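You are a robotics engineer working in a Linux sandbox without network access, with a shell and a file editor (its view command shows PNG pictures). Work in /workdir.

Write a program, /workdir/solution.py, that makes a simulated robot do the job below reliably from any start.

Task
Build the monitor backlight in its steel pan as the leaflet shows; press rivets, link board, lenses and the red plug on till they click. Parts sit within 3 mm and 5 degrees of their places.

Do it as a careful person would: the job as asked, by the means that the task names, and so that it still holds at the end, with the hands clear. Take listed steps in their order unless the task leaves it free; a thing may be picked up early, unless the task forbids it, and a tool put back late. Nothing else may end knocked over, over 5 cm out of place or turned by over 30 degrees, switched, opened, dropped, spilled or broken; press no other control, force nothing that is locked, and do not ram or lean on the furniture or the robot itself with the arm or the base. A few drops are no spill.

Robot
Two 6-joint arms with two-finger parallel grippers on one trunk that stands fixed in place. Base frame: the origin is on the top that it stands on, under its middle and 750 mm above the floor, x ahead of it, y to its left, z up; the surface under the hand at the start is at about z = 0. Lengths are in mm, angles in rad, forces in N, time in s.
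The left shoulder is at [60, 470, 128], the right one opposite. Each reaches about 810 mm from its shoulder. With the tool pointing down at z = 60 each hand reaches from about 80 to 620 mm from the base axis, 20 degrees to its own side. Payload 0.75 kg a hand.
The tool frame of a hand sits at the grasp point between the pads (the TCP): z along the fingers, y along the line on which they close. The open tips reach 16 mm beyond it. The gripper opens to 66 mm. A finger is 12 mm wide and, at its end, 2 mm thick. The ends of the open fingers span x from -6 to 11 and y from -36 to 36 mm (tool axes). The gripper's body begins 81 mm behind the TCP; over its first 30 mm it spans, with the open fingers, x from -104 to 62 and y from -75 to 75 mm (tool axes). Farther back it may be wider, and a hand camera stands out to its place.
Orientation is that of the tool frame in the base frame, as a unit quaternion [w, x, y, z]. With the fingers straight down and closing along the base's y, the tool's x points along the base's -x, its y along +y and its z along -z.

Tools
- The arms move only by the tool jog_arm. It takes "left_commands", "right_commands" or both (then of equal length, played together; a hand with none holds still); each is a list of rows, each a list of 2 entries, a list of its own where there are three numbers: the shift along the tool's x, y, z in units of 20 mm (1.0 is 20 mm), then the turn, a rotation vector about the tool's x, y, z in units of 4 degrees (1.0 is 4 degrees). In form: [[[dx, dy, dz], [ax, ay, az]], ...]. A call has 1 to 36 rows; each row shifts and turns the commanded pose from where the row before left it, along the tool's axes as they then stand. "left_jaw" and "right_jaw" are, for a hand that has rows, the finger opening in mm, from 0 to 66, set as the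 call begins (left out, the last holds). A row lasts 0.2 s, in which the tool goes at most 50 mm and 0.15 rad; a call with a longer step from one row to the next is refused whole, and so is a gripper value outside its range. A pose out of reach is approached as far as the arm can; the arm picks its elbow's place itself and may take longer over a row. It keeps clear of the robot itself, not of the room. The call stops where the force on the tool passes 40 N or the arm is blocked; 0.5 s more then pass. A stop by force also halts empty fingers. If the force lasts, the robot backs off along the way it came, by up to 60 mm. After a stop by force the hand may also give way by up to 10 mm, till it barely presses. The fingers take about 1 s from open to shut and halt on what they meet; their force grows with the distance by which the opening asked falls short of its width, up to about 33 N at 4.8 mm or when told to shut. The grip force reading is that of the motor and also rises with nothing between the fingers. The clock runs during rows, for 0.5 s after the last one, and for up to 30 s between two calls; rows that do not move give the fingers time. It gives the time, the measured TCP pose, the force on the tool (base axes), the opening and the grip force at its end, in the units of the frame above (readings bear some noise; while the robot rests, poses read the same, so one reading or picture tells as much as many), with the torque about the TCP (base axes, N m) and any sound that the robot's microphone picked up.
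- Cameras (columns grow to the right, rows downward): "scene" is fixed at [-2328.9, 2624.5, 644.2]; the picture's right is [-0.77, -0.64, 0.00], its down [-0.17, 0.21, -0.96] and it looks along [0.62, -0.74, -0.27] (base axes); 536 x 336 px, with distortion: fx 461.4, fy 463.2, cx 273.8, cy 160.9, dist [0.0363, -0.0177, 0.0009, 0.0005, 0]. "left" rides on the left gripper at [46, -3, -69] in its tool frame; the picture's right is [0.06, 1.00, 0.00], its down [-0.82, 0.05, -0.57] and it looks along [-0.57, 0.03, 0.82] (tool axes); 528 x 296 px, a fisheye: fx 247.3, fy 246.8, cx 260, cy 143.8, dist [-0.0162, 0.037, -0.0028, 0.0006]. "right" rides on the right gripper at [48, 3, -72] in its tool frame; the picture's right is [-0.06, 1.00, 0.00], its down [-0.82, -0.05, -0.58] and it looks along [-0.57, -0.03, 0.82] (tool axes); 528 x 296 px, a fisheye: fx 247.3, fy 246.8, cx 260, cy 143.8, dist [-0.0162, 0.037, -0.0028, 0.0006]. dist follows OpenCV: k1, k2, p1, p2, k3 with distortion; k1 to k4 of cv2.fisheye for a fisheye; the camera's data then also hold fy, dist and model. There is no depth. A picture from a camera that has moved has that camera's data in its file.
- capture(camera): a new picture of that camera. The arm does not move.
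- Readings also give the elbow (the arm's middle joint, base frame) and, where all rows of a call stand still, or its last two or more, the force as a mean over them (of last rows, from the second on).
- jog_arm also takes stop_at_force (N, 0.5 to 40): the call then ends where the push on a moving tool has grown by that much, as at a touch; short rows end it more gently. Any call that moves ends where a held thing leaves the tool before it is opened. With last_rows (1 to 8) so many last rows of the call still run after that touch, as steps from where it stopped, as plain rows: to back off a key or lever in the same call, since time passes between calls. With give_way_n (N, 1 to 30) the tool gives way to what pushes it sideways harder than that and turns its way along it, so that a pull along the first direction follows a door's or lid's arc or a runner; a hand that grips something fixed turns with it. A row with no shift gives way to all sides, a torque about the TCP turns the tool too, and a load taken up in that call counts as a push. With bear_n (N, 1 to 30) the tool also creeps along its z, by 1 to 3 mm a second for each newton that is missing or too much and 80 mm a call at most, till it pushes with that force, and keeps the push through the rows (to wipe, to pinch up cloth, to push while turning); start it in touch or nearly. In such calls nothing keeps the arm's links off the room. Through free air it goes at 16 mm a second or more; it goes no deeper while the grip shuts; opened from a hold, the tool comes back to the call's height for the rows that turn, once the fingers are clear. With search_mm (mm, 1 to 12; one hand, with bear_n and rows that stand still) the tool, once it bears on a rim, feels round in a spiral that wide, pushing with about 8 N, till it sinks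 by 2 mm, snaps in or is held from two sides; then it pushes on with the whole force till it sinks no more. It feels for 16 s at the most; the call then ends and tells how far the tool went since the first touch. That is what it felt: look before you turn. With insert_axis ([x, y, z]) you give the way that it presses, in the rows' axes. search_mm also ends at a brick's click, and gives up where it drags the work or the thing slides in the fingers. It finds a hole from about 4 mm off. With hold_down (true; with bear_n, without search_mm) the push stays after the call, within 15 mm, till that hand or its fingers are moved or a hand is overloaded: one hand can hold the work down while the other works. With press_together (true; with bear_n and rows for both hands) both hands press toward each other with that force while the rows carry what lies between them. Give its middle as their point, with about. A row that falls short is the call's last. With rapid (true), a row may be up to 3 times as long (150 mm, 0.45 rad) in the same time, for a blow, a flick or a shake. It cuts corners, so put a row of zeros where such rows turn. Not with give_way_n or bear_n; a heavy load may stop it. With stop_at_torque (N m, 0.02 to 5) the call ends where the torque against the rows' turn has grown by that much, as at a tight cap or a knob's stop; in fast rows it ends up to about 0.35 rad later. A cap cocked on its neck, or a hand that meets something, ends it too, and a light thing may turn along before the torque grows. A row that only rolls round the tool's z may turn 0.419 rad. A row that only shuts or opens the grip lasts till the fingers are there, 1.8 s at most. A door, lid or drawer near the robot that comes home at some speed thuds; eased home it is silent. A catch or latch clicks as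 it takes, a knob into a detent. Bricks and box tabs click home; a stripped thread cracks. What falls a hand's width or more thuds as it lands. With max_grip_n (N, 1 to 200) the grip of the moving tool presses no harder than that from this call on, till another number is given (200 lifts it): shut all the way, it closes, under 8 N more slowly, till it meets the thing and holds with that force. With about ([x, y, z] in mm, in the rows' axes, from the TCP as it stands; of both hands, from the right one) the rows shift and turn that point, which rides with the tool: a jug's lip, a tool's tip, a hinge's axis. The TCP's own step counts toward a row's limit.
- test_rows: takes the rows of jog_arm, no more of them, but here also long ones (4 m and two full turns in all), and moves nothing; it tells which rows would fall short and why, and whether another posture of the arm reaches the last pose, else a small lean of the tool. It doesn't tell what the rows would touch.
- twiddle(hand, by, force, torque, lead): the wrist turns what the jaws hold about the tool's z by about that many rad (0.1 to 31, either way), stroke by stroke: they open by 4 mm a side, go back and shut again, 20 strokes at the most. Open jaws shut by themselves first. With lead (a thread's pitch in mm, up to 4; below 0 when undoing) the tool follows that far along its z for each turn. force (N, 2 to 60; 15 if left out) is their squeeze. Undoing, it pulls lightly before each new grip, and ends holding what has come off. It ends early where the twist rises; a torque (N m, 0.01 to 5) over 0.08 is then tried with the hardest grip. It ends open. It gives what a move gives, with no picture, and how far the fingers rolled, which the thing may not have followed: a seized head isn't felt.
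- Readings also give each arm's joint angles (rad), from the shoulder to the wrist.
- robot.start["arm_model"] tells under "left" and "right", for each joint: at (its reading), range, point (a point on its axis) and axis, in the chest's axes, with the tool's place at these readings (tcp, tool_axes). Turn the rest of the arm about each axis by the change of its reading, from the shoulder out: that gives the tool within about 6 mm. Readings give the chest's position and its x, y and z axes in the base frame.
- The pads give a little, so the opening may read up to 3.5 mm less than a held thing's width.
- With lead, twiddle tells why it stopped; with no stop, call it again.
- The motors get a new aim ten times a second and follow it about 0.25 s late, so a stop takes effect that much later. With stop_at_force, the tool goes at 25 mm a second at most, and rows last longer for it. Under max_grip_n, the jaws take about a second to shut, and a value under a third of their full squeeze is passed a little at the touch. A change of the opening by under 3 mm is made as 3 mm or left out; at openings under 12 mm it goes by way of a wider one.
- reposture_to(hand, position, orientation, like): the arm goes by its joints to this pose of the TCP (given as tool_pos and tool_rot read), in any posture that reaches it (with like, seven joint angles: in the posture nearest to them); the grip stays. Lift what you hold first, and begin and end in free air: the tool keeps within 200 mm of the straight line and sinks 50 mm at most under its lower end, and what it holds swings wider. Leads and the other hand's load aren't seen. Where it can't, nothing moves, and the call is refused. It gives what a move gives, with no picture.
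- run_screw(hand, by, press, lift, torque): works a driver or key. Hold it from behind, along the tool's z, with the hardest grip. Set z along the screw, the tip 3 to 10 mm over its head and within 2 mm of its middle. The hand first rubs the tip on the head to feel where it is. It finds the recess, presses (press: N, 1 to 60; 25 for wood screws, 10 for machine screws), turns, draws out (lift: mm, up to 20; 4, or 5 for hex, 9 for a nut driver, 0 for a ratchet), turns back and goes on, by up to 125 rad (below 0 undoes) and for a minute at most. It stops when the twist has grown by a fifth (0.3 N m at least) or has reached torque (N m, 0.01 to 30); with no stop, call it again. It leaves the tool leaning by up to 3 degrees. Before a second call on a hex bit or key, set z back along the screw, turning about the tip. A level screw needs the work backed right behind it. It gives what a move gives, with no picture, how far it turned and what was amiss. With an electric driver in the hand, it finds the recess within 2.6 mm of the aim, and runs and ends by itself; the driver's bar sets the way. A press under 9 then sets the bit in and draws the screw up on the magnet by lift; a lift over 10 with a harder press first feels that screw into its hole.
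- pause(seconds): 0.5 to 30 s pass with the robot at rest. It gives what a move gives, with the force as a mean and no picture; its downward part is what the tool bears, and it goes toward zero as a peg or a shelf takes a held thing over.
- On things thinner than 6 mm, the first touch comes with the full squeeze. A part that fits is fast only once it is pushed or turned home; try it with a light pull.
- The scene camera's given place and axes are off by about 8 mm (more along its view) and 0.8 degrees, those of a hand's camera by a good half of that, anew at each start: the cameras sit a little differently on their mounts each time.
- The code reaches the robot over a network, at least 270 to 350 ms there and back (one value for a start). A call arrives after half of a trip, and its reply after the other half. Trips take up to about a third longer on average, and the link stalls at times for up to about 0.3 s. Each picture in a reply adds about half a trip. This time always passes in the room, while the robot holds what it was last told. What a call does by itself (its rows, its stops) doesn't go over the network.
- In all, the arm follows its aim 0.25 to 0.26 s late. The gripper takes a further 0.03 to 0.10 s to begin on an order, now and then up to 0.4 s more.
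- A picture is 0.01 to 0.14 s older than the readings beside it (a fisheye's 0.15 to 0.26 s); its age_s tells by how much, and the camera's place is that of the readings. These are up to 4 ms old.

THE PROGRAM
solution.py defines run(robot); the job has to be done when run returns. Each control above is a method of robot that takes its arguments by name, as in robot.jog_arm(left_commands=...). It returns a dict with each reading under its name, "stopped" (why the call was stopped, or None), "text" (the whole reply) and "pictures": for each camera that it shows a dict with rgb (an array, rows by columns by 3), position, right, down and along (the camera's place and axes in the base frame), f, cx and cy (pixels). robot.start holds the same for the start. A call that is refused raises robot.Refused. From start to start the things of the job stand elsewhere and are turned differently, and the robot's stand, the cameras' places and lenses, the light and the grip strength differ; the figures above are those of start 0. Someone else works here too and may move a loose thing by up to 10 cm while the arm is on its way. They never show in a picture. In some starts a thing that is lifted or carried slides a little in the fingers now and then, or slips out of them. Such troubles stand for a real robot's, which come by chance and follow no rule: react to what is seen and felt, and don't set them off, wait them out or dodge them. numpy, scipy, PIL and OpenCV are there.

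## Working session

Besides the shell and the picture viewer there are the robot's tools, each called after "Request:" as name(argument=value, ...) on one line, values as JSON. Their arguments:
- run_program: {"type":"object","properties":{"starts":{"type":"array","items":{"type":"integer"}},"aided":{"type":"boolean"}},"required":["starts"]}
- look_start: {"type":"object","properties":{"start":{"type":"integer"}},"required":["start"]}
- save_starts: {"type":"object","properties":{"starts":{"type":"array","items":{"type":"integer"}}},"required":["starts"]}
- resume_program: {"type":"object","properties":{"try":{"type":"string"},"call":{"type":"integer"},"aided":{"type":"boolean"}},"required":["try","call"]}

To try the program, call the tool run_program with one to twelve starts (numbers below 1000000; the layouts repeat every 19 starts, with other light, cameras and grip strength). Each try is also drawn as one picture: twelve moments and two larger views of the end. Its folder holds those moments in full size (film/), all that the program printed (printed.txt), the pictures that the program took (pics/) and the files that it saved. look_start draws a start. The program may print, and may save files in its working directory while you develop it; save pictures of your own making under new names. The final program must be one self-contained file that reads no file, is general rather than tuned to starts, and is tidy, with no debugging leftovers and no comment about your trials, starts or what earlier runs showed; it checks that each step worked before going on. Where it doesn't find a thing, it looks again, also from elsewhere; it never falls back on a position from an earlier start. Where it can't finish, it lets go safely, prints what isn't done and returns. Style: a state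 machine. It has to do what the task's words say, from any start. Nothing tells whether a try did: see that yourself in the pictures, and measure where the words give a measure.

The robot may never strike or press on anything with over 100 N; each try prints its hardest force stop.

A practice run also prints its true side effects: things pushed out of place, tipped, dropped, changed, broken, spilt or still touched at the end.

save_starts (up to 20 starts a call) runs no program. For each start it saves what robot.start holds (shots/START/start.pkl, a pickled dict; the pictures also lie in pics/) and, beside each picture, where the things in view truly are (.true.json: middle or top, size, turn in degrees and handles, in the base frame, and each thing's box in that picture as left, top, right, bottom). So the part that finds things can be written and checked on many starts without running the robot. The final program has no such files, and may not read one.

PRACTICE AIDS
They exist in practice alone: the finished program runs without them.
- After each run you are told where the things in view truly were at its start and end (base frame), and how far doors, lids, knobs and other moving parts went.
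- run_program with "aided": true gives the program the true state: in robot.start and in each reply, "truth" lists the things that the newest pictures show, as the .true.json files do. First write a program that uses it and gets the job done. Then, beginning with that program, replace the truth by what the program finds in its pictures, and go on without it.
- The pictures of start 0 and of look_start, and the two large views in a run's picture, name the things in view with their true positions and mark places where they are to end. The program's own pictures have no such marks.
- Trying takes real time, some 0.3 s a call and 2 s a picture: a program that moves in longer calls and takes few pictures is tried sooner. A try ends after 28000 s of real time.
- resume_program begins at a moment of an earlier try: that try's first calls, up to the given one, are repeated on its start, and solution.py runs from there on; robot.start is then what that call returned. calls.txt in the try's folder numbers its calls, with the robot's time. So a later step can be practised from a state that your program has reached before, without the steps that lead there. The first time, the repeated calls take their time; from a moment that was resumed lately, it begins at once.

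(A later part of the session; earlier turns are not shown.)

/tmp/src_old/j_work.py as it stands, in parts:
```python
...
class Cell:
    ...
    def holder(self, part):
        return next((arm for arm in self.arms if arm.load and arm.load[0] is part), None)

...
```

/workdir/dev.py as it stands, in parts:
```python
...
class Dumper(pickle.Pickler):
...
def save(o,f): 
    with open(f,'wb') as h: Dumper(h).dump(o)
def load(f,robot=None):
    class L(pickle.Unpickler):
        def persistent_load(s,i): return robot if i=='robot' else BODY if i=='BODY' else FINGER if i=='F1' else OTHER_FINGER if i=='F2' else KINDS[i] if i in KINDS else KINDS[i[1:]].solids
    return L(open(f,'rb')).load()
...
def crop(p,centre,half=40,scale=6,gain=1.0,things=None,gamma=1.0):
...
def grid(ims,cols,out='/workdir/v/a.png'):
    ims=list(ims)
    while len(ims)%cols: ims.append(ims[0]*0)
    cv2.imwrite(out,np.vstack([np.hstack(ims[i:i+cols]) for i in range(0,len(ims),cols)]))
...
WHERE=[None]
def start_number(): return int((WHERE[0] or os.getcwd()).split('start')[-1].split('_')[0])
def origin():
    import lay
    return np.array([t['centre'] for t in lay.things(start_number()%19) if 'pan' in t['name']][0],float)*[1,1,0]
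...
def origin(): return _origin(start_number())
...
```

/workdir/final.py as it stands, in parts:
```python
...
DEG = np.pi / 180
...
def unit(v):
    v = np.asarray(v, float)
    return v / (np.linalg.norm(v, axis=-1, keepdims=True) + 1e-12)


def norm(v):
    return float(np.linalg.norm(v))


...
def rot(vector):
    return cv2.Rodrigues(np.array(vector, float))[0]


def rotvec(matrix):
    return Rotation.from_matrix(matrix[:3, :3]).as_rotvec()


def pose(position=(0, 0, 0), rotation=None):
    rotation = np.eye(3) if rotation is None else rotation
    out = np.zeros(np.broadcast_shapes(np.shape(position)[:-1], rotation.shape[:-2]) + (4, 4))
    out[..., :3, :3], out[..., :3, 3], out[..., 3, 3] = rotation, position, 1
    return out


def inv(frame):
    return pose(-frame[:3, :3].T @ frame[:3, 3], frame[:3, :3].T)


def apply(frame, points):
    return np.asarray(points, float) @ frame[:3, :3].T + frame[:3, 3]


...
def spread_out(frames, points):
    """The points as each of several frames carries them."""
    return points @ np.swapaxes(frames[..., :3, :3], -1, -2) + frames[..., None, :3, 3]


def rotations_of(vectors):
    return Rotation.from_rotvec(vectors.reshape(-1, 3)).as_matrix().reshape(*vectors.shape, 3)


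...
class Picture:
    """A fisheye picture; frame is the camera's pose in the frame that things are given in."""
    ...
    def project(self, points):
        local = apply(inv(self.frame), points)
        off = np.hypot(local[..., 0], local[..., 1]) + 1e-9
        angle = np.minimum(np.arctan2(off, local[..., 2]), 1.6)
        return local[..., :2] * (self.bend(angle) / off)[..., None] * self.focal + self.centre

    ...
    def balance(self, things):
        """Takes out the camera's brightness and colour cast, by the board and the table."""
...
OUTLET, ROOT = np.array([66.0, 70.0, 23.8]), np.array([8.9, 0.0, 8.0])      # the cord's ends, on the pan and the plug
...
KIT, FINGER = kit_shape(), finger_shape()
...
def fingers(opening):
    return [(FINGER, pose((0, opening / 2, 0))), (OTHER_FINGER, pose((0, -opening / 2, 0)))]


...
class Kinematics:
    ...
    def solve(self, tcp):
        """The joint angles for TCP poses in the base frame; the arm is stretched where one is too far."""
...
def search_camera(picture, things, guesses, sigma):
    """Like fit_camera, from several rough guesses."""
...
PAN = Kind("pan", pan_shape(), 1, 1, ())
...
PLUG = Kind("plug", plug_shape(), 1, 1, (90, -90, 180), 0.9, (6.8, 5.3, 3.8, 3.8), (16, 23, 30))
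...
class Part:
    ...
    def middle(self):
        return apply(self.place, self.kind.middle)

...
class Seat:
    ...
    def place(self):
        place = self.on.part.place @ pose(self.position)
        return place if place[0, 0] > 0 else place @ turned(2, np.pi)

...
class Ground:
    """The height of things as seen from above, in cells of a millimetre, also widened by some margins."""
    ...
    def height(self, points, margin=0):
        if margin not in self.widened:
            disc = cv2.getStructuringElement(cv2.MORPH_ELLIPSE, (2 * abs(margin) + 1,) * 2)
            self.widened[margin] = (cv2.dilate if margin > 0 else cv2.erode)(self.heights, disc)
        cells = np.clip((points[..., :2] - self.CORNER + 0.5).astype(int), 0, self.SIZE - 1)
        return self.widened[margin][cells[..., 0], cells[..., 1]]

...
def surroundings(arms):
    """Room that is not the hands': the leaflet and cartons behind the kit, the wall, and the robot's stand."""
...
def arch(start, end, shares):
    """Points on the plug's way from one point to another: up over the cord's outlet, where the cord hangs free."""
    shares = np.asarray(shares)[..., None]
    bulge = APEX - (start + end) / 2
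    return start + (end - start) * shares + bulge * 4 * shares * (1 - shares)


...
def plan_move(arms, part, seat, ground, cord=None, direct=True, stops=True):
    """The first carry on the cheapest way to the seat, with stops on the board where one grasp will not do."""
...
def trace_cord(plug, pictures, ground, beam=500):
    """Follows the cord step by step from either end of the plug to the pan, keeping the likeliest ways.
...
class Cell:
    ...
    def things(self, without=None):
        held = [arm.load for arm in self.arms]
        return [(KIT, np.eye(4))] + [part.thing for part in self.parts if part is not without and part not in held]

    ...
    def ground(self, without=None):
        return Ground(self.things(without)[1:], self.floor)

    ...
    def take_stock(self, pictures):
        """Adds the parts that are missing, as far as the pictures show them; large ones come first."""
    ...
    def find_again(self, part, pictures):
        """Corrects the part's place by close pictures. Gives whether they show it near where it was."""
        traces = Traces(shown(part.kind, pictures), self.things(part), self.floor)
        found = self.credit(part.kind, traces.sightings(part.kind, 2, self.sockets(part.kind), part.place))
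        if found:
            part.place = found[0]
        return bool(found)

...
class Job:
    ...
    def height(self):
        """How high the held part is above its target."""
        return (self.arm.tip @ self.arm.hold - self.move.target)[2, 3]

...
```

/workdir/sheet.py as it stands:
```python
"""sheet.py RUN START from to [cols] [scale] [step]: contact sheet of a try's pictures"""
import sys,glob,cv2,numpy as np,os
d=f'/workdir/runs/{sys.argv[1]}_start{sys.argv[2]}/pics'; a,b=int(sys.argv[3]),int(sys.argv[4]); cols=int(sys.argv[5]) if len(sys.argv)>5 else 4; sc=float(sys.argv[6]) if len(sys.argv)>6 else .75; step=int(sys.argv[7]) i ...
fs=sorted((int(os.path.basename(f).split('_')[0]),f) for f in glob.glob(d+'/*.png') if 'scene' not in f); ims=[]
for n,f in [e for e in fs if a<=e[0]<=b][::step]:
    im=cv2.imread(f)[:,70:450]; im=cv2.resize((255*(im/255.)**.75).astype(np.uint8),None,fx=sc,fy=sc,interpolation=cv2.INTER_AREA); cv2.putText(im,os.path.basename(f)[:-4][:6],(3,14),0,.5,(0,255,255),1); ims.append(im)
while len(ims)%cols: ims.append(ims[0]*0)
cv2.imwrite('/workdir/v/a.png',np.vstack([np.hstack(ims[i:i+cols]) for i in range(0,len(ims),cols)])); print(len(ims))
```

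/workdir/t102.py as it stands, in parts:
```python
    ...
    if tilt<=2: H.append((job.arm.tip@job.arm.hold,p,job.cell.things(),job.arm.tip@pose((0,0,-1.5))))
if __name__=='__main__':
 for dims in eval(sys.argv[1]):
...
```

```bash
cd /workdir; tail -1 runs/036_start57383/calls.txt; sed -n '/^def shown/,$p' src/i_find.py; sed -n '/^class Picture/,/def bend/p' src/b_vision.py | head -40; sed -n '/^def search_camera/,/^def fit_mount/p' src/f_cell.py; grep -n "HOLDERS\|OUTLET\|^ROOT\|STEEPEST\|FINGER_POINTS" src/c_shapes.py src/g_parts.py src/d_arm.py src/i_find.py | cut -c1-190
```

```text
795 1617.0 s reposture_to
def shown(kind, pictures):
    """The pictures as they show this kind of part best."""
    return pictures if kind is PLUG else [picture.without_cord() for picture in pictures]


def best_views(pictures, point, count):
    """The pictures that show a point best."""
    rated = []
    for picture in pictures:
        around, eye = point + 9 * np.r_[np.eye(3)[:2], -np.eye(3)[:2]], picture.frame[:3, 3]
        inside = picture.inside(picture.project(around), 6).all()
        if inside and not cast(eye, unit(around - eye), picture.riders())[0].any():
            rated.append(((eye - point)[2] ** 0.5 / norm(eye - point) ** 1.5, len(rated), picture))
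    return [picture for _, _, picture in sorted(rated, reverse=True)[:count]]


def cord_near(part, pictures):
    """The ground that the cord makes around another part: all that is red in every picture."""
    xs, ys = (np.arange(-40, 41) + round(part.middle[k]) for k in (0, 1))
    cord = CordNearby()
    for z in np.arange(2.0, 36, 2):
        points = np.stack(np.broadcast_arrays(xs[:, None], ys, z), -1)
        pixels = [picture.project(points) for picture in pictures]
        red = np.all([is_red(p.sample(at, p.rgb)) & p.inside(at) for p, at in zip(pictures, pixels)], 0)
        cells = np.clip(points[red, :2].astype(int) - cord.CORNER, 0, cord.SIZE - 1)
        cord.heights[cells[:, 0], cells[:, 1]] = z
    return cord


def cord_signs(picture, plug):
    """For each pixel how much it speaks for or against the cord; nothing where the fingers or the plug are."""
    pixels = picture.grid(3)
    flat = pixels.reshape(-1, 2)
    hidden = cast(picture.frame[:3, 3], picture.rays(flat), picture.riders() + [(PLUG.solids[:1], plug)])[0] > 0
    clear = np.uint8(picture.inside(flat) & ~hidden).reshape(pixels.shape[:2])
    clear = cv2.erode(cv2.resize(clear, picture.size.tolist(), interpolation=cv2.INTER_NEAREST), np.ones((3, 3)))
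    red = np.log((picture.rgb[..., 0] + 12) / (picture.rgb[..., 1] + 12))
    red = cv2.dilate(red, cv2.getStructuringElement(cv2.MORPH_CROSS, (3, 3)))
    return np.float32(clear * np.clip((red - 0.45) / 0.4, -1, 1))


def trace_cord(plug, pictures, ground, beam=500):
    """Follows the cord step by step from either end of the plug to the pan, keeping the likeliest ways.

    Gives the plug's pose with its x toward the cord, and the cord.
    """
    signs = [cord_signs(picture, plug) for picture in pictures]
    bends = np.array([(0, angle * np.cos(t), angle * np.sin(t)) for angle, count in ((0, 1), (10, 6), (21, 8), (34, 10))
                      for t in np.arange(count) * 2 * np.pi / count]) * DEG
    turns, ends = np.array([rot(bend) for bend in bends]), plug @ turned(2, np.array([0, np.pi]))
    paths, frames, scores, sides = spread_out(ends, ROOT[None]), ends[:, :3, :3], np.zeros(2), np.arange(2)
    for left in range(CORD_STEPS)[::-1]:
        frames = frames[:, None] @ turns
        points = paths[:, None, -1] + CORD_STEP * frames[..., 0]
        seen = np.array([picture.sample(picture.project(points), sign) for picture, sign in zip(pictures, signs)])
        scores = (scores[:, None] + np.minimum(np.maximum(seen, 0).sum(0), 1.3) + np.minimum(seen, 0).sum(0)
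                  - 2.5 * np.sum(bends ** 2, 1) - np.clip(ground.height(points, -2) + 1 - points[..., 2], 0, 5))
        short = np.linalg.norm(points - OUTLET - min(left, 3) * CORD_STEP * EX, axis=-1) - max(left - 3, 0) * CORD_STEP
        best = np.argsort(0.3 * np.maximum(short - 4, 0) - scores, None)[:4 * beam]
        parents, points, frames = best // len(turns), points.reshape(-1, 3)[best], frames.reshape(-1, 3, 3)[best]
        kept = np.sort(np.unique(np.c_[points / 1.5, 3 * frames[..., 0]].round(), axis=0, return_index=True)[1])[:beam]
        parents, frames, scores = parents[kept], frames[kept], scores.ravel()[best[kept]]
        paths, sides = np.concatenate([paths[parents], points[kept, None]], 1), sides[parents]
        scores -= 3 * (np.linalg.norm(paths[:, :-5] - paths[:, -1:], axis=-1).min(1, initial=9) < 3)
    note("cord", sides[0], scores[0], norm(paths[0, -1] - OUTLET))
    return ends[sides[0]], Cord(paths[0])
class Picture:
    """A fisheye picture; frame is the camera's pose in the frame that things are given in."""

    def __init__(self, data):
        self.focal = np.array([data["f"], data.get("fy", data["f"])], float)
        self.centre = np.array([data["cx"], data["cy"]], float)
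        self.dist = np.array(data["dist"], float)[:4]
        self.rgb = np.array(data["rgb"], np.float32)
        self.yuv = self.rgb @ TO_YUV.T.astype(np.float32)
        self.size = np.array(self.rgb.shape[1::-1])
        self.frame = np.eye(4)
        self.own = []           # (solids, pose in the camera) of the fingers and what they hold
        self.hiding = []        # (solids, pose) of the other hand
        self.blur = 1.0

    def tint(self, factors):
        self.rgb = self.rgb * np.float32(factors)
        self.yuv = self.rgb @ TO_YUV.T.astype(np.float32)

    def without_cord(self):
        """A copy in which all that is red is filled in from its surroundings."""
        clear, red = copy.copy(self), cv2.dilate(np.uint8(is_red(self.rgb)), np.ones((5, 5)))
        filled = cv2.inpaint(np.uint8(np.clip(self.rgb, 0, 255)), red, 2, cv2.INPAINT_NS)
        clear.rgb = np.where(red[..., None], filled, self.rgb)
        clear.tint(1)
        return clear

    def bend(self, angle):
def search_camera(picture, things, guesses, sigma):
    """Like fit_camera, from several rough guesses."""
    tried = []
    for guess in guesses:
        picture.frame = guess
        tried.append((fit_camera(picture, things, sigma, ((6, 5), (3, 5), (2, 4), (1, 3), (1, 2))), picture.frame))
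    fit, picture.frame = max(tried, key=lambda entry: entry[0].support)
    return fit


def fit_mount(arm, pictures):
src/c_shapes.py:10:RIVET_HOLDERS, PLUG_HOLDER, HOLDER_TOP = ((-20.0, -250.0), (-20.0, -200.0)), (122.1, 0.0), 15.7
src/c_shapes.py:11:OUTLET, ROOT = np.array([66.0, 70.0, 23.8]), np.array([8.9, 0.0, 8.0])      # the cord's ends, on the pan and the plug
src/c_shapes.py:23:    for x, y in RIVET_HOLDERS:
src/g_parts.py:4:STEEPEST, FLATTEST = 57 * DEG, -68 * DEG        # how far the hand can lean before it meets the table
src/g_parts.py:23:(FINGER_POINTS, FINGER_WAYS), BODY_POINTS = finger_points(), body_points()
src/g_parts.py:62:        fingers_open = FINGER_POINTS + FINGER_WAYS * (width + 2.5)
src/i_find.py:9:HOLDERS = {RIVET: [pose((*spot, HOLDER_TOP)) for spot in RIVET_HOLDERS],
src/i_find.py:301:        short = np.linalg.norm(points - OUTLET - min(left, 3) * CORD_STEP * EX, axis=-1) - max(left - 3, 0) * CORD_STEP
src/i_find.py:308:    note("cord", sides[0], scores[0], norm(paths[0, -1] - OUTLET))
```

```bash
cd /workdir; sed -n 1,12p dev.py | cut -c1-200; cat >> dev.py <<'EOF'

class _Dummy:
    Refused=Exception
    start=pickle.load(open('/workdir/shots/0/start.pkl','rb'))
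def built_job(robot=None,upto=11):
    """a Job whose first seats are taken by parts at their drawn places"""
    job=Job(robot or _Dummy()); c=job.cell
    for s in job.seats[:upto]:
        p=Part(s.kind,s.drawn,True); p.home=True; s.part=p; s.tried=True; c.parts.append(p)
    job.progress=upto
    return job
def rebuild(run,start,ns):
    """job and fitted pictures from the picture files of an unaided try"""
    import json
    WHERE[0]=f'/workdir/runs/{run}_start{start}'; job=built_job(); c=job.cell
    for a in c.arms: a.base=pose(-origin())
    c.floor=Ground([(KIT,np.eye(4))]+surroundings(c.arms)); pics=[]
    for n in ns:
        f=glob.glob(f'{WHERE[0]}/pics/{n}_*.png')[0]; d=json.load(open(f[:-3]+'json')); d['rgb']=cv2.imread(f)[...,::-1]; p=Picture(d); a=c.arms['right' in f]
        p.own=[(s,inv(a.camera)@pl) for s,pl in fingers(66.)]
        fr=pose(d['position']-origin(),np.c_[d['right'],d['down'],d['along']]); p.frame=fr; p.balance(c.things())
        turns=np.r_[[(0,0,0)],4*DEG*np.eye(3),-4*DEG*np.eye(3)]
        search_camera(p,c.things(),[fr@pose((0,0,z),rot(t)) for t in turns for z in (0,8)],(15,15,15,.06,.06,.06)); p.balance(c.things())
        fit=search_camera(p,c.things(),[p.frame],(3,3,3,.01,.01,.01)); print(n,round(fit.support,2),fit.count,end='; '); pics.append(p)
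    return job,pics
EOF
cat > t118.py <<'EOF'
from dev import *
ims=[]
for st,ns,guess in ((57383,(664,666,672,674,676),(110,113,21)),(57383,(613,615,617,621),(110,20,15)),(57000,(784,786,788,793),(102,20,20)),(57000,(700,702,704,706),(52,140,13))):
    job,pics=rebuild('036',st,ns); c=job.cell; c.take_stock(pics); part=c.parts[-1]; print(part.kind.name,c.find_again(part,pics))
    part.place,cord=trace_cord(part.place,pics,c.ground(part)); print(part.middle.round(1),'axes',part.place[:3,:3].T.round(2).tolist())
    job.part,job.cord,job.seat=part,cord,job.seats[-1]; save((job,pics),f'/tmp/re_{st}_{ns[0]}.pkl')
    for p in pics[:3]:
        im=crop(p,part.middle,(55,40),3.6,gamma=.75,things=[part.thing]); u=p.project(part.middle)
        for x,y in (p.project(cord.points)-u+(55,40))*3.6: cv2.circle(im,(int(x),int(y)),1,(0,255,255),-1)
        ims.append(im)
    m=plan_move(c.arms,part,job.seat.place,c.ground(part),cord)
    print('plan',m and (m.arm.side,m.final,round(m.cost,1),m.width,m.opening,m.target[:3,3].round()))
grid(ims,3)
EOF
python3 t118.py
```

```text
import sys; sys.path.insert(0,'/workdir/src'); sys.path.insert(0,'/workdir')
import glob,os,importlib
globals().update({k:v for k,v in vars(importlib.import_module(os.path.basename(sorted(glob.glob('/workdir/src/[a-z]_*.py'))[-1])[:-3])).items() if not k.startswith('__')})
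import pickle,time,io
np.set_printoptions(suppress=True,linewidth=190,precision=2)
KINDS={k.name:k for k in (PAN,BAR,RIVET,LINK,LENS,PLUG)}; KINDS['bar']=BAR
class Spy:
    """counts and records calls, reports sounds and stops"""
    def __init__(s,robot,n=0,record=False):
        s._r=robot; s.n=n; s.start=robot.start; s.Refused=robot.Refused; s.truth=robot.start.get('truth'); s.clock=0; s.rec=open('replies.pkl','wb') if record else None; s.events=[]
    def __getattr__(s,name):
        def f(**k):
664 0.9 600; 666 0.8 600; 672 0.9 600; 674 0.86 600; 676 0.93 600;     seen plug [109.82 112.51  20.99] 2.3 [ 0.2   0.67 -0.72]
    seen plug [85.71 84.   18.63] -0.31 [0. 0. 1.]
    seen plug [119.2  107.09  17.4 ] -0.01 [0.82 0.27 0.5 ]
    seen plug [122.1    0.    18.73] -2.05 [0. 0. 1.]
    seen plug [109.79 112.53  21.08] 2.29 [ 0.2   0.67 -0.72]
    seen plug [119.2  107.09  17.4 ] -0.01 [0.82 0.27 0.5 ]
plug True
    cord 1 43.88 3.74
[109.8 112.5  21.1] axes [[0.66, -0.63, -0.4], [-0.72, -0.4, -0.57], [0.2, 0.67, -0.72]]
plan None
613 0.79 600; 615 0.87 600; 617 0.86 600; 621 0.83 600;     seen plug [105.52  31.72  19.11] 2.41 [-0.13 -0.55 -0.83]
    seen plug [105.42  31.68  19.11] 2.38 [-0.13 -0.55 -0.82]
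    seen plug [85.73 36.72 18.81] -0.59 [-0.51 -0.7   0.5 ]
    seen plug [120.4    2.94  26.07] -2.04 [ 0.5  -0.87  0.  ]
    seen plug [105.5   31.68  19.07] 2.41 [-0.13 -0.56 -0.82]
    seen plug [105.42  31.68  19.11] 2.38 [-0.13 -0.55 -0.82]
plug True
    cord 1 41.58 2.42
[105.5  31.7  19.1] axes [[-0.99, 0.14, 0.06], [0.08, 0.81, -0.57], [-0.13, -0.56, -0.82]]
plan ('right', False, np.float64(11.7), np.float64(17.8), np.float64(30.8), array([105.,  79.,  13.]))
784 0.79 600; 786 0.86 600; 788 0.85 600; 793 0.83 600;     seen plug [107.27  20.67  19.99] 1.84 [-0.3  -0.09 -0.95]
    seen plug [107.23  20.65  19.99] 1.74 [-0.31 -0.1  -0.95]
    seen plug [118.   22.4  12.9] 0.07 [ 0. -1.  0.]
    seen plug [120.37  -2.38  29.25] -2.25 [ 0.51  0.7  -0.5 ]
    seen plug [107.25  20.6   20.09] 1.82 [-0.3  -0.08 -0.95]
    seen plug [107.23  20.65  19.99] 1.74 [-0.31 -0.1  -0.95]
plug True
    cord 0 42.68 1.2
[107.2  20.6  20.1] axes [[-0.92, 0.29, 0.26], [0.25, 0.95, -0.16], [-0.3, -0.08, -0.95]]
plan ('right', False, np.float64(37.8), np.float64(17.8), np.float64(26.8), array([102.,  38.,  13.]))
700 0.83 600; 702 0.82 600; 704 0.81 600; 706 0.89 600;     seen plug [ 52.93 139.58  13.26] 2.17 [ 0.06 -1.    0.  ]
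    seen plug [ 52.89 139.5   13.23] 2.1 [ 0.06 -1.    0.02]
    seen plug [92.27 72.95 16.67] -1.47 [ 0.51 -0.7  -0.5 ]
    seen plug [120.37   2.38  25.39] -2.12 [ 0.51 -0.7  -0.5 ]
    seen plug [ 52.9  139.52  13.25] 2.15 [ 0.06 -1.    0.02]
    seen plug [ 52.89 139.5   13.23] 2.1 [ 0.06 -1.    0.02]
plug True
    cord 1 47.27 2.5
[ 52.9 139.5  13.3] axes [[-1.0, -0.06, 0.01], [-0.0, -0.02, -1.0], [0.06, -1.0, 0.02]]
plan ('left', False, np.float64(17.3), np.float64(17.8), np.float64(26.8), array([ 82., 151.,  13.]))
```

View /workdir/v/a.png

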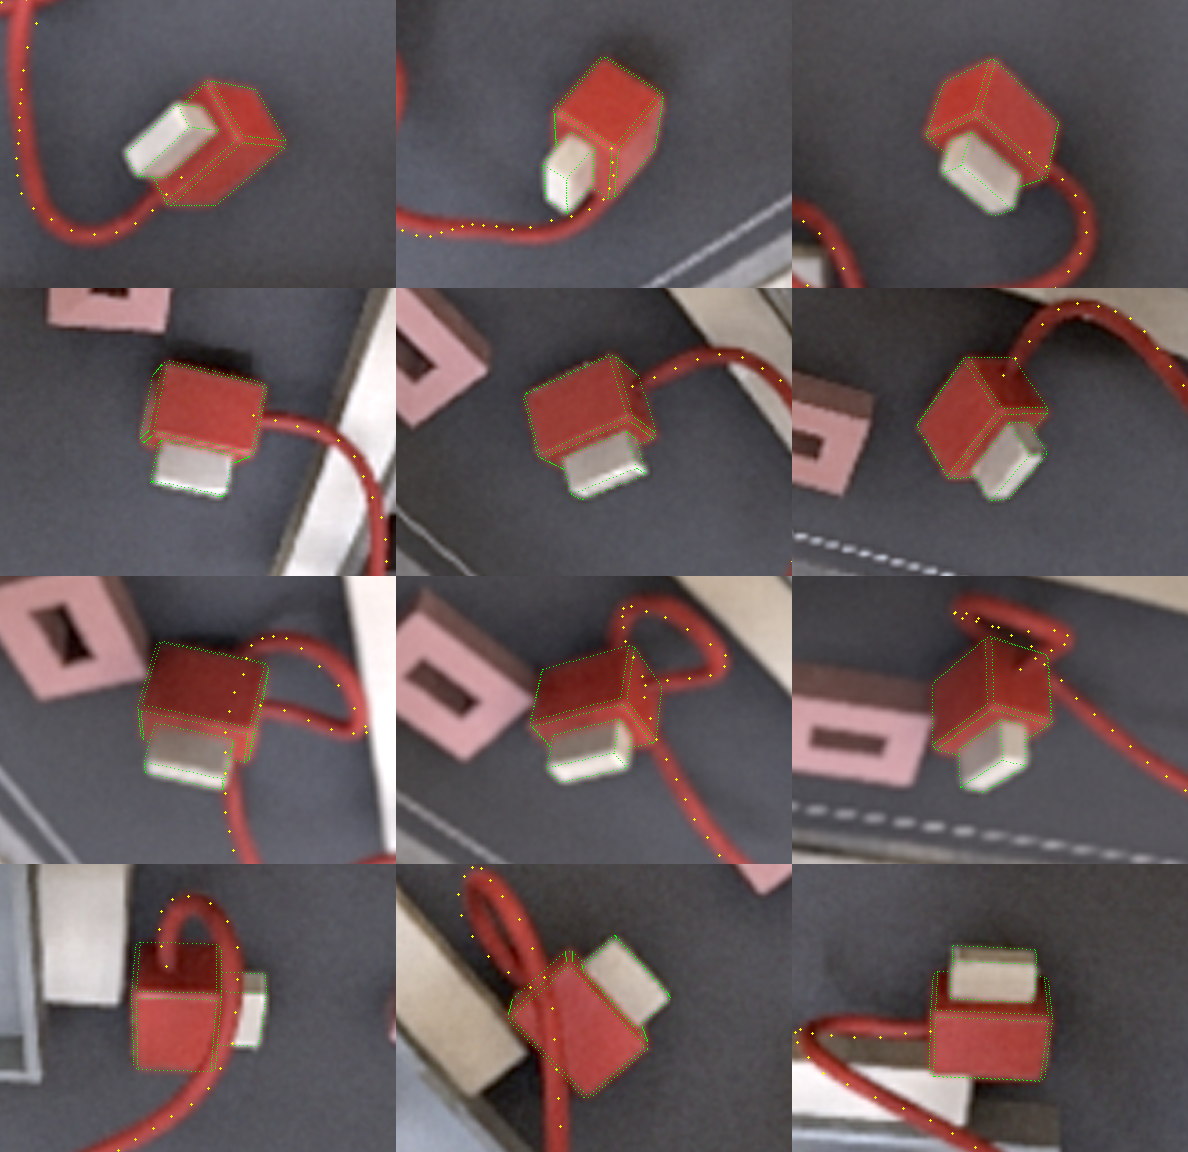

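```bash
cd /workdir
cat > t119.py <<'EOF'
import sys
from dev import *
def cks(d): return sorted((int(os.path.basename(f)[2:].split('_')[0]),os.path.getmtime(f),f.split('_',2)[-1][:-4] if 0 else os.path.basename(f).split('_',1)[1][:-4],f) for f in glob.glob(d+'/ck*.pkl'))
data=[]
for run in sys.argv[1:]:
  for d in sorted(glob.glob(f'/workdir/runs/{run}_start*')):
    WHERE[0]=d; log=open(d+'/log.txt').read().split('\n')
    st=[(l.split()[0],int(l.split('n=')[1].split()[0])) for l in log if l[:1].isupper() and ' plug n=' in l]
    seq=[]
    for name,n in st:
        if name in('GRASP','LAY','ALIGN') and os.path.exists(f'{d}/ck{n}_{name}.pkl'):
            job,_=load(f'{d}/ck{n}_{name}.pkl')
            if name=='GRASP': seq.append(('G',job.part.place,job.cord.points))
            else: seq.append((name[0],job.move.target,job.move.cost,job.arm.side,job.arm.hold))
            if name=='ALIGN': break
    data.append((run,start_number(),seq)); out=[]
    for a,b in zip(seq,seq[1:]):
        if a[0]=='L' and b[0]=='G':
            out.append(f"L({a[1][0,3]:.0f},{a[1][1,3]:.0f}) c{a[2]:.0f} off{norm(apply(a[1],PLUG.middle)-apply(b[1],PLUG.middle)):.0f} r{(rotvec(inv(a[1])@b[1])/DEG).round().astype(int)}")
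        elif a[0]=='G' and b[0]=='G': out.append('g')
        elif b[0]=='A': out.append(f'A c{b[2]:.1f}')
    print(run,start_number()%19,*out)
pickle.dump(data,open('/tmp/lays_'+'_'.join(sys.argv[1:])+'.pkl','wb'))
EOF
python3 t119.py 033 034 035 | sort -k2,2n
```

```text
033 0 L(81,151) c15 off2 r[ 1 -4  1] A c6.7
034 0 L(82,151) c18 off5 r[ 2 -4  1] g g g L(108,106) c17 off1 r[  3  -2 180] A c7.1
035 0 L(82,151) c18 off4 r[ 2 -6  0] g L(108,60) c18 off12 r[36  5 -2] A c5.0
035 1 A c2.3
033 2 L(131,107) c10 off5 r[ 8 -3  1] A c2.7
034 2 L(132,107) c10 off3 r[13 -2  0] A c2.5
033 3 L(80,145) c10 off129 r[  0 -38   0] L(80,145) c11 off8 r[-28  30   0] L(105,123) c11 off9 r[-40  15   6] L(105,145) c11 off9 r[-43  24   9] L(2,169) c11 off9 r[  4 -18 -14] A c4.6
034 3 L(80,145) c11 off8 r[-17  38   1] L(78,145) c11 off6 r[-28   9  -2] L(108,60) c13 off8 r[-9  3  3] A c6.1
035 4 A c2.2
034 5 A c3.8
035 6 A c3.8
034 7 A c4.0
035 8 A c2.5
034 9 A c5.1
035 10 A c3.1
033 11 L(105,129) c12 off6 r[23 -9  2] A c6.5
034 11 L(105,129) c12 off7 r[ 30 -12   3] A c5.7
035 11 L(105,129) c12 off7 r[ 26 -12   4] A c6.3
033 12 L(105,79) c15 off5 r[  2 -10 -11] A c5.7
034 12 L(105,79) c10 off4 r[28  7 -8] A c2.7
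035 12 L(105,79) c10 off4 r[ 25   2 -11] A c3.4
035 13 A c4.3
034 14 L(80,145) c9 off8 r[ -7  36 -24] A c6.8
035 15 A c3.6
034 16 A c3.3
035 16 A c3.4
033 17 L(108,126) c13 off1 r[ 5 -5  0] A c3.9
034 17 L(108,126) c13 off2 r[ 6 -3  0] A c4.2
034 18 L(105,35) c9 off1 r[1 0 0] A c2.3
035 18 L(105,35) c9 off1 r[ 2 -2  0] A c2.6
```

```bash
cd /workdir; ls runs/036_start57383/pics | grep png | cut -d_ -f1 | sort -n | awk '$1<200' | tr '\n' ' '; python3 sheet.py 036 57383 56 150 7 0.55
```

```text
000 000 000 007 010 012 015 017 022 025 027 030 032 037 040 042 045 047 052 055 057 060 062 065 068 074 103 106 108 111 113 115 121 132 158 161 163 165 171 182 192 194 198 14
```

View /workdir/v/a.png

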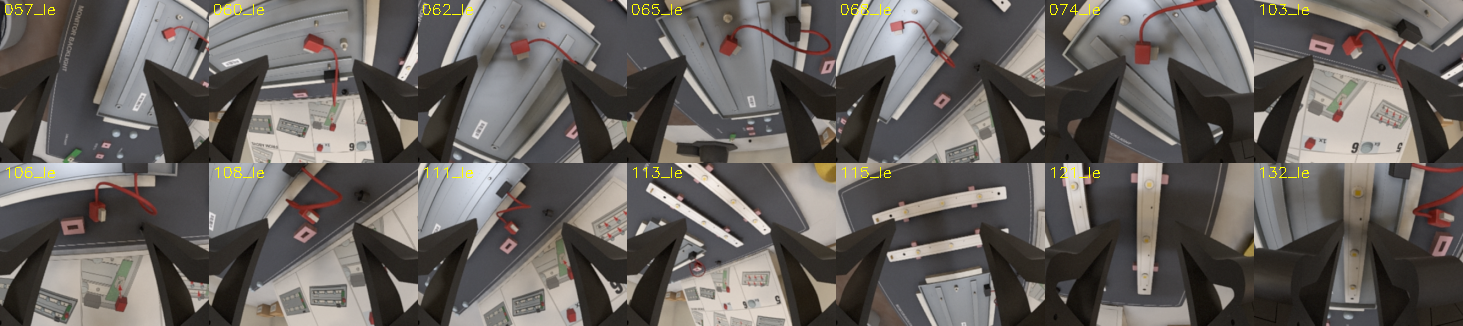

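```bash
cd /workdir; grep -n "CORD_STEP" src/*.py | head -3 | cut -c1-150; cat > t120.py <<'EOF'
from dev import *
data=pickle.load(open('/tmp/lays_033_034_035.pkl','rb'))
ground=Ground([(KIT,np.eye(4)),(PAN.solids,np.eye(4))])
def shape(base,links,bends):
    frames=rotations_of(bends)
    for k in range(1,len(links)): frames[:,k]=frames[:,k-1]@frames[:,k]
    steps=(frames@links[...,None])[...,0]
    return frames,steps,base+np.cumsum(steps,1)
def carry(base,links,first,bends,ends,bulge=True):
    bends=np.repeat(bends[None],len(ends),0); count=len(links)
    frames,steps,nodes=shape(base,links,bends); R0=frames[0,-1].copy(); p0=nodes[0,-1].copy()
    turns=Rotation.from_matrix(ends[:,:3,:3]@first[:3,:3].T@R0.T).as_rotvec(); goal=spread_out(ends,ROOT[None])[:,0]
    for share in np.minimum(np.arange(1,31)/16,1):
        frames,steps,nodes=shape(base,links,bends)
        axes=np.swapaxes(frames,-1,-2); levers=(nodes[:,:,None]-(nodes-steps)[:,None])*np.tri(count)[...,None]
        slopes=np.cross(axes[:,None],levers[...,None,:]).reshape(len(ends),count,-1,3)
        sunk=(ground.height(nodes,-2)+1.5-nodes[...,2])[:,2:-1]
        twist=rotations_of(share*turns)@R0@np.swapaxes(frames[:,-1],-1,-2)
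        rows=np.concatenate([.6*np.swapaxes(slopes[:,-1],1,2),8*axes.reshape(len(ends),-1,3).swapaxes(1,2),.15*slopes[:,2:-1,:,2]*(sunk>-.5)[...,None]],1)
        misses=np.c_[.6*((arch(p0,goal,share) if bulge else p0+(goal-p0)*share)-nodes[:,-1]),8*Rotation.from_matrix(twist).as_rotvec(),.15*np.maximum(sunk,0)]
        pull=np.swapaxes(rows,1,2)@misses[...,None]-bends.reshape(len(ends),-1,1)
        bends+=np.linalg.solve(np.swapaxes(rows,1,2)@rows+2*np.eye(3*count),pull).reshape(bends.shape)
    return bends
def wrench(base,links,b,place):
    frames,steps,nodes=shape(base,links,b[None]); frames,steps,nodes=frames[0],steps[0],nodes[0]
    tq=-(frames@b[...,None])[...,0]*len(links); c=apply(place,PLUG.core); r=(nodes-steps-c)[-5:]
    A=np.vstack([np.c_[np.eye(3),np.cross(np.eye(3),x).T*-1*-1] for x in r]); w=np.linalg.lstsq(A,tq[-5:].ravel(),rcond=None)[0]
    return w[:3]@place[:3,:3],w[3:],nodes
if __name__=='__main__':
  for run,st,seq in sorted(data,key=lambda e:e[1]%19):
    if not any(s[0]=='L' for s in seq): continue
    first,pts=seq[0][1],seq[0][2]; links=np.diff(pts[::-2],axis=0); base=pts[-1]; b=np.zeros(links.shape)
    for a,n in zip(seq,seq[1:]):
        if a[0]=='L' and n[0]=='G':
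            if norm(a[1][:3,3]-n[1][:3,3])>50: break
            b=carry(base,links,first,b,a[1][None])[0]; t,F,_=wrench(base,links,b,a[1]); E=np.sqrt(len(b)*np.sum(b**2))
            b=carry(base,links,first,b,n[1][None],False)[0]; t2,F2,nodes=wrench(base,links,b,n[1])
            print(run,st%19,f'E{E:.1f} t{t.round(1)} F{(F*10).round(1)} r{(rotvec(inv(a[1])@n[1])/DEG).round().astype(int)} after E{np.sqrt(len(b)*np.sum(b**2)):.1f} t{t2.round(1)} shape {np.linalg.norm(nodes[:,None]-n[2],axis=-1).min(1).mean():.1f}')
EOF
python3 t120.py
```

```text
src/c_shapes.py:12:CORD_STEPS, CORD_STEP = 40, 4.0
src/i_find.py:295:    for left in range(CORD_STEPS)[::-1]:
src/i_find.py:297:        points = paths[:, None, -1] + CORD_STEP * frames[..., 0]
033 0 E0.7 t[-0.2 -0.4  0. ] F[-0.1 -0.1  0. ] r[ 1 -4  1] after E0.6 t[-0.2 -0.2  0.1] shape 3.7
034 0 E0.7 t[-0.1 -0.4  0. ] F[-0.1 -0.1  0. ] r[ 2 -4  1] after E0.6 t[-0.1 -0.3  0. ] shape 2.8
034 0 E3.3 t[ 2.1 -0.3  3.2] F[0.  1.9 0.1] r[  3  -2 180] after E5.0 t[8.4 3.1 6.6] shape 17.3
035 0 E0.7 t[-0.2 -0.4  0. ] F[-0.1 -0.1  0. ] r[ 2 -6  0] after E0.6 t[-0.3 -0.3  0. ] shape 2.8
035 0 E5.5 t[ 2.8 -0.6  5.5] F[1.2 2.5 0.1] r[36  5 -2] after E5.1 t[2.  2.9 3.6] shape 14.3
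033 2 E1.9 t[ 0.3 -2.9  0.1] F[0.6 0.2 0. ] r[ 8 -3  1] after E1.9 t[-0.6 -3.1  0.4] shape 4.7
034 2 E1.8 t[ 0.8 -2.6 -0.4] F[0.6 0.2 0.2] r[13 -2  0] after E1.7 t[-0.9 -2.4  0.6] shape 5.6
034 3 E3.1 t[ 0.8  4.8 -2.2] F[-1.  -0.6  0.2] r[-17  38   1] after E2.3 t[1.6 1.8 0.1] shape 7.2
034 3 E2.5 t[ 0.5  2.3 -1.6] F[-0.7  0.   0.1] r[-28   9  -2] after E2.6 t[2.3 2.1 1. ] shape 8.8
034 3 E5.0 t[-6.  -2.3  2.4] F[-1.6  0.9 -1.2] r[-9  3  3] after E4.9 t[-5.9 -1.4  1. ] shape 21.6
033 11 E3.0 t[-0.1 -5.  -0.2] F[0.8 0.8 0. ] r[23 -9  2] after E2.7 t[-1.4 -4.4  1.2] shape 7.9
034 11 E3.0 t[-0.2 -5.2 -0.2] F[0.8 0.8 0. ] r[ 30 -12   3] after E2.8 t[-1.5 -4.5  1.7] shape 8.6
035 11 E3.0 t[ 0.3 -5.1 -0.2] F[0.8 0.8 0.1] r[ 26 -12   4] after E2.8 t[-1.8 -4.4  1.6] shape 6.2
033 12 E2.9 t[0.1 2.7 0.1] F[ 0.1 -0.2 -0. ] r[  2 -10 -11] after E3.1 t[-0.1  3.4 -0.1] shape 20.9
034 12 E2.9 t[0.1 2.7 0.1] F[ 0.2 -0.2 -0. ] r[28  7 -8] after E2.8 t[-0.9  2.3 -0.7] shape 21.9
035 12 E2.9 t[0.1 2.7 0.1] F[ 0.2 -0.2 -0. ] r[ 25   2 -11] after E2.9 t[-0.8  2.6 -0.7] shape 20.6
034 14 E2.9 t[ 0.8  4.3 -1.9] F[-0.9 -0.4  0.1] r[ -7  36 -24] after E2.1 t[1.2 0.8 0.4] shape 7.5
033 17 E3.6 t[ 0.9 -4.6 -0. ] F[-1.  -1.7  0.4] r[ 5 -5  0] after E3.5 t[-0.1 -3.9  0.5] shape 9.9
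034 17 E3.6 t[ 0.4 -4.7  0.2] F[-1.1 -1.7  0.2] r[ 6 -3  0] after E3.5 t[-0.4 -4.   0.5] shape 11.1
034 18 E1.9 t[ 0.3 -2.  -0.4] F[-0.1  0.6  0.1] r[1 0 0] after E1.9 t[ 0.2 -1.9 -0.1] shape 2.5
035 18 E1.8 t[-0.  -1.9 -0. ] F[-0.1  0.6  0. ] r[ 2 -2  0] after E1.8 t[-0.2 -1.7  0.2] shape 2.3
```

```bash
cd /workdir; cat > t121.py <<'EOF'
from t120 import *
from scipy.ndimage import gaussian_filter1d
def relax(base,links,first,bends,ends,its=40,grav=0.,free=False,pull_to=None):
    bends=bends.copy(); count=len(links); goal=spread_out(ends,ROOT[None])[:,0]; want=ends[:,:3,:3]@first[:3,:3].T
    for it in range(its):
        frames,steps,nodes=shape(base,links,bends)
        axes=np.swapaxes(frames,-1,-2); levers=(nodes[:,:,None]-(nodes-steps)[:,None])*np.tri(count)[...,None]
        slopes=np.cross(axes[:,None],levers[...,None,:]).reshape(len(bends),count,-1,3)
        sunk=(ground.height(nodes,-2)+1.3-nodes[...,2])[:,2:-1]
        twist=Rotation.from_matrix(want@np.swapaxes(frames[:,-1],-1,-2)).as_rotvec(); A=axes.reshape(len(bends),-1,3).swapaxes(1,2)
        if free: P=np.eye(3)-ends[:,:3,0,None]*ends[:,None,:3,0]; A=P@A; twist=np.cross((frames[:,-1]@first[:3,0]),ends[:,:3,0])
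        rows=[.6*np.swapaxes(slopes[:,-1],1,2),8*A,.2*slopes[:,2:-1,:,2]*(sunk>-.3)[...,None]]; misses=[.6*(goal-nodes[:,-1]),8*twist,.2*np.maximum(sunk,0)]
        if pull_to is not None and it<its//2:
            rows.append(.05*np.swapaxes(slopes,2,3).reshape(len(bends),3*count,-1)); misses.append(.05*(pull_to-nodes).reshape(len(bends),-1))
        rows,misses=np.concatenate(rows,1),np.concatenate(misses,1)
        pull=np.swapaxes(rows,1,2)@misses[...,None]-bends.reshape(len(bends),-1,1)-grav*slopes[...,2].sum(1)[...,None]
        step=np.linalg.solve(np.swapaxes(rows,1,2)@rows+2*np.eye(3*count),pull).reshape(bends.shape)
        bends+=step/np.maximum(np.abs(step).max((1,2),keepdims=True)/.15,1)
    frames,steps,nodes=shape(base,links,bends)
    return bends,nodes,frames[:,-1]@first[:3,:3]
En=lambda b:np.sqrt(b.shape[-2]*np.sum(b**2,(-1,-2)))
if __name__=='__main__':
  for run,st,seq in sorted(data,key=lambda e:e[1]%19):
    if not any(s[0]=='L' for s in seq) or run=='033' and st%19!=12: continue
    first,pts=seq[0][1],seq[0][2]; links=np.diff(pts[::-2],axis=0); base=pts[-1]; b=np.zeros(links.shape)
    for a,n in zip(seq,seq[1:]):
        if a[0]=='L' and n[0]=='G':
            obs=n[2][::-2][1:]; B=np.zeros((3,*links.shape)); B+=np.array([0,1,-1])[:,None,None]*unit(links)*2*np.pi/len(links)
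            ends=np.repeat(n[1][None],3,0); out=[]
            b,nodes,_=relax(base,links,first,B,ends,80,0,pull_to=obs); err=np.linalg.norm(nodes-obs,axis=-1).mean(1); k=En(b).argmin()
            for g in (1e-4,3e-4):
                _,nd,_=relax(base,links,first,b[k:k+1],ends[:1],30,g); out.append(np.linalg.norm(nd-obs,axis=-1).mean())
            bf,_,R=relax(base,links,first,b[k:k+1],n[1][None],120,0,True); roll=lambda R:np.arctan2(R[2,1],R[2,2])/DEG
            print(run,st%19,'E',En(b).round(1),'err',err.round(1),'grav',np.round(out,1),f'roll lay {roll(a[1]):.0f} seen {roll(n[1]):.0f} natural {roll(R[0]):.0f} E{En(bf)[0]:.1f}')
EOF
python3 t121.py
```

```text
034 0 E [0.6 0.6 6.2] err [ 2.8  2.8 16.3] grav [3.3 5. ] roll lay -90 seen -88 natural -91 E0.6
034 0 E [7.  7.  6.9] err [30.3 30.3 30.3] grav [30.3 30.5] roll lay -90 seen 89 natural -15 E4.9
035 0 E [0.6 0.6 6.2] err [ 4.2  4.2 16.5] grav [4.9 6.7] roll lay -90 seen -88 natural -93 E0.6
035 0 E [5.1 5.4 5.9] err [26.8 20.8 18. ] grav [26.2 24.4] roll lay -90 seen -54 natural -6 E5.0
034 2 E [1.7 1.7 1.7] err [6.7 6.7 6.7] grav [6.6 6.4] roll lay -90 seen -77 natural -87 E1.7
034 3 E [2.3 2.3 6.2] err [ 8.1  8.1 26.8] grav [7.9 7.3] roll lay -90 seen -106 natural -79 E2.1
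034 3 E [2.6 2.6 6.3] err [10.4 10.4 26.2] grav [10.  9.] roll lay -90 seen -118 natural -79 E2.3
034 3 E [4.9 5.9 4.9] err [34.7 36.6 34.7] grav [34.8 35.2] roll lay -90 seen -100 natural 144 E3.2
034 11 E [2.8 2.8 2.8] err [9.8 9.8 9.8] grav [8.6 9.7] roll lay -90 seen -60 natural -98 E2.6
035 11 E [2.8 2.8 2.8] err [6.7 6.7 6.7] grav [5.4 7. ] roll lay -90 seen -64 natural -94 E2.5
033 12 E [4.8 3.1 3.1] err [29.  30.6 30.6] grav [30.5 30.3] roll lay -90 seen -89 natural -91 E3.1
034 12 E [2.8 2.8 2.8] err [30.2 30.2 30.2] grav [30.  30.1] roll lay -90 seen -62 natural -86 E2.7
035 12 E [3.  2.9 2.9] err [29.9 30.2 30.2] grav [30.1 29.8] roll lay -90 seen -65 natural -88 E2.8
034 14 E [2.1 2.1 6.5] err [ 7.9  7.9 24.1] grav [7.7 7.4] roll lay -90 seen -89 natural -69 E2.0
034 17 E [3.5 3.5 3.5] err [11.5 11.5 11.5] grav [11.5 11.6] roll lay -90 seen -84 natural -88 E3.5
034 18 E [1.9 1.9 1.9] err [2.6 2.6 2.6] grav [2.6 2.8] roll lay -90 seen -89 natural -87 E1.9
035 18 E [1.8 1.8 1.8] err [3.6 3.6 3.6] grav [3.7 3.9] roll lay -90 seen -88 natural -91 E1.8
```

```bash
cd /workdir; cat > t122.py <<'EOF'
from t121 import *
ims=[]
def draw(curves,plugs,label):
    im=np.full((330,300,3),255,np.uint8); f=lambda p:np.c_[(190-p[:,1])*1.55,(150-p[:,0])*1.3].astype(np.int32); g=lambda p:np.c_[(190-p[:,1])*1.55,335-p[:,2]*1.55].astype(np.int32)
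    cv2.polylines(im,[f(np.array([(-60,-10,0),(60,-10,0),(60,110,0),(-60,110,0.)]))],False,(200,200,200))
    for c,col in zip(curves,((0,0,0),(0,0,255),(255,120,0))):
        for h in (f,g): cv2.polylines(im,[h(c)],False,col,1,cv2.LINE_AA)
    for p,col in zip(plugs,((0,0,0),(0,0,255))):
        for s in PLUG.solids: cv2.polylines(im,[cv2.convexHull(f(apply(p,s.points)))],True,col)
    cv2.putText(im,label,(3,14),0,.5,(0,0,0)); cv2.rectangle(im,(0,0),(299,329),(0,0,0)); ims.append(im)
for run,st,seq in sorted(data,key=lambda e:e[1]%19):
    if not any(s[0]=='L' for s in seq) or (run,st%19) not in (('035',0),('034',2),('034',3),('034',11),('034',12),('034',14),('034',17)): continue
    first,pts=seq[0][1],seq[0][2]; links=np.diff(pts[::-2],axis=0); base=pts[-1]
    for a,n in zip(seq,seq[1:]):
        if a[0]=='L' and n[0]=='G':
            obs=n[2][::-2][1:]; b,nodes,_=relax(base,links,first,np.zeros((1,*links.shape)),n[1][None],80,0,pull_to=obs)
            draw([pts,n[2],nodes[0]],[first,n[1]],f'{run} {st%19}')
grid(ims,5)
EOF
python3 t122.py
```

```text
(no output)
```

View /workdir/v/a.png

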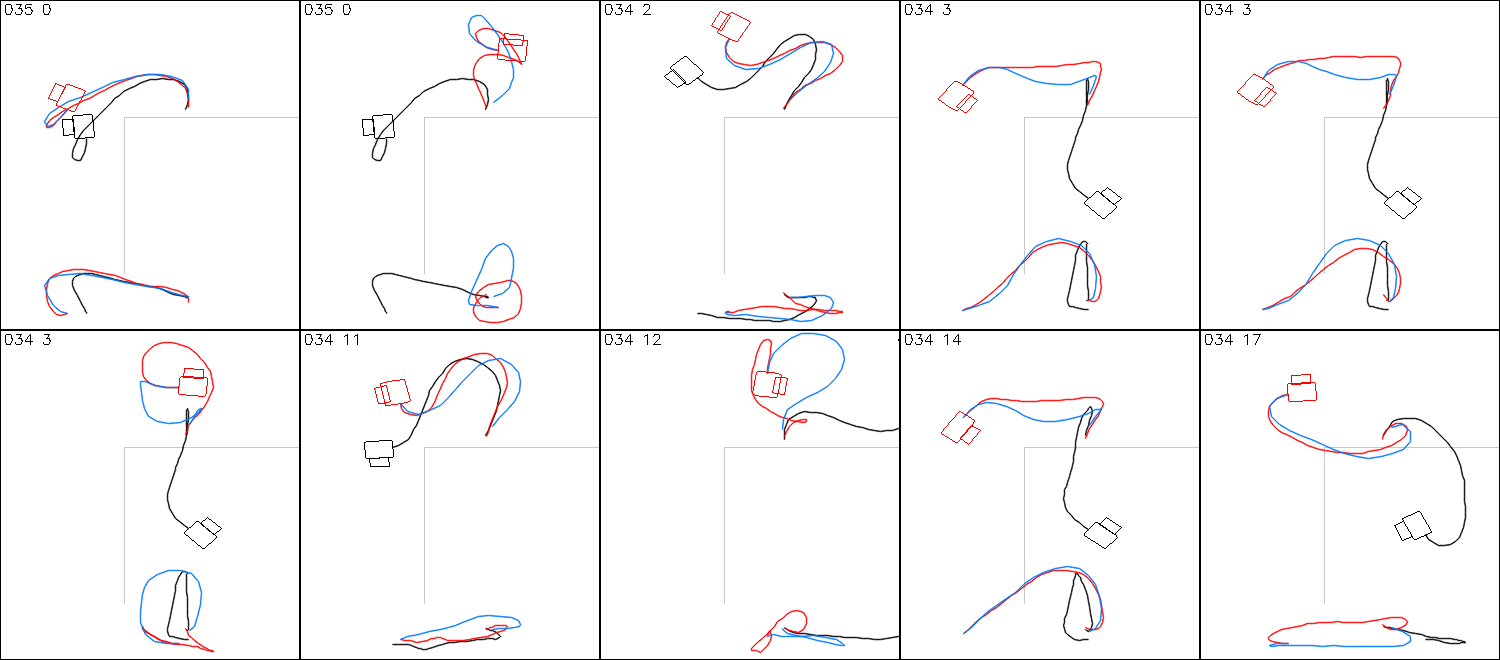

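```bash
cd /workdir
python3 sheet.py 036 59101 551 1060 8 0.5 1
```

```text
48
```

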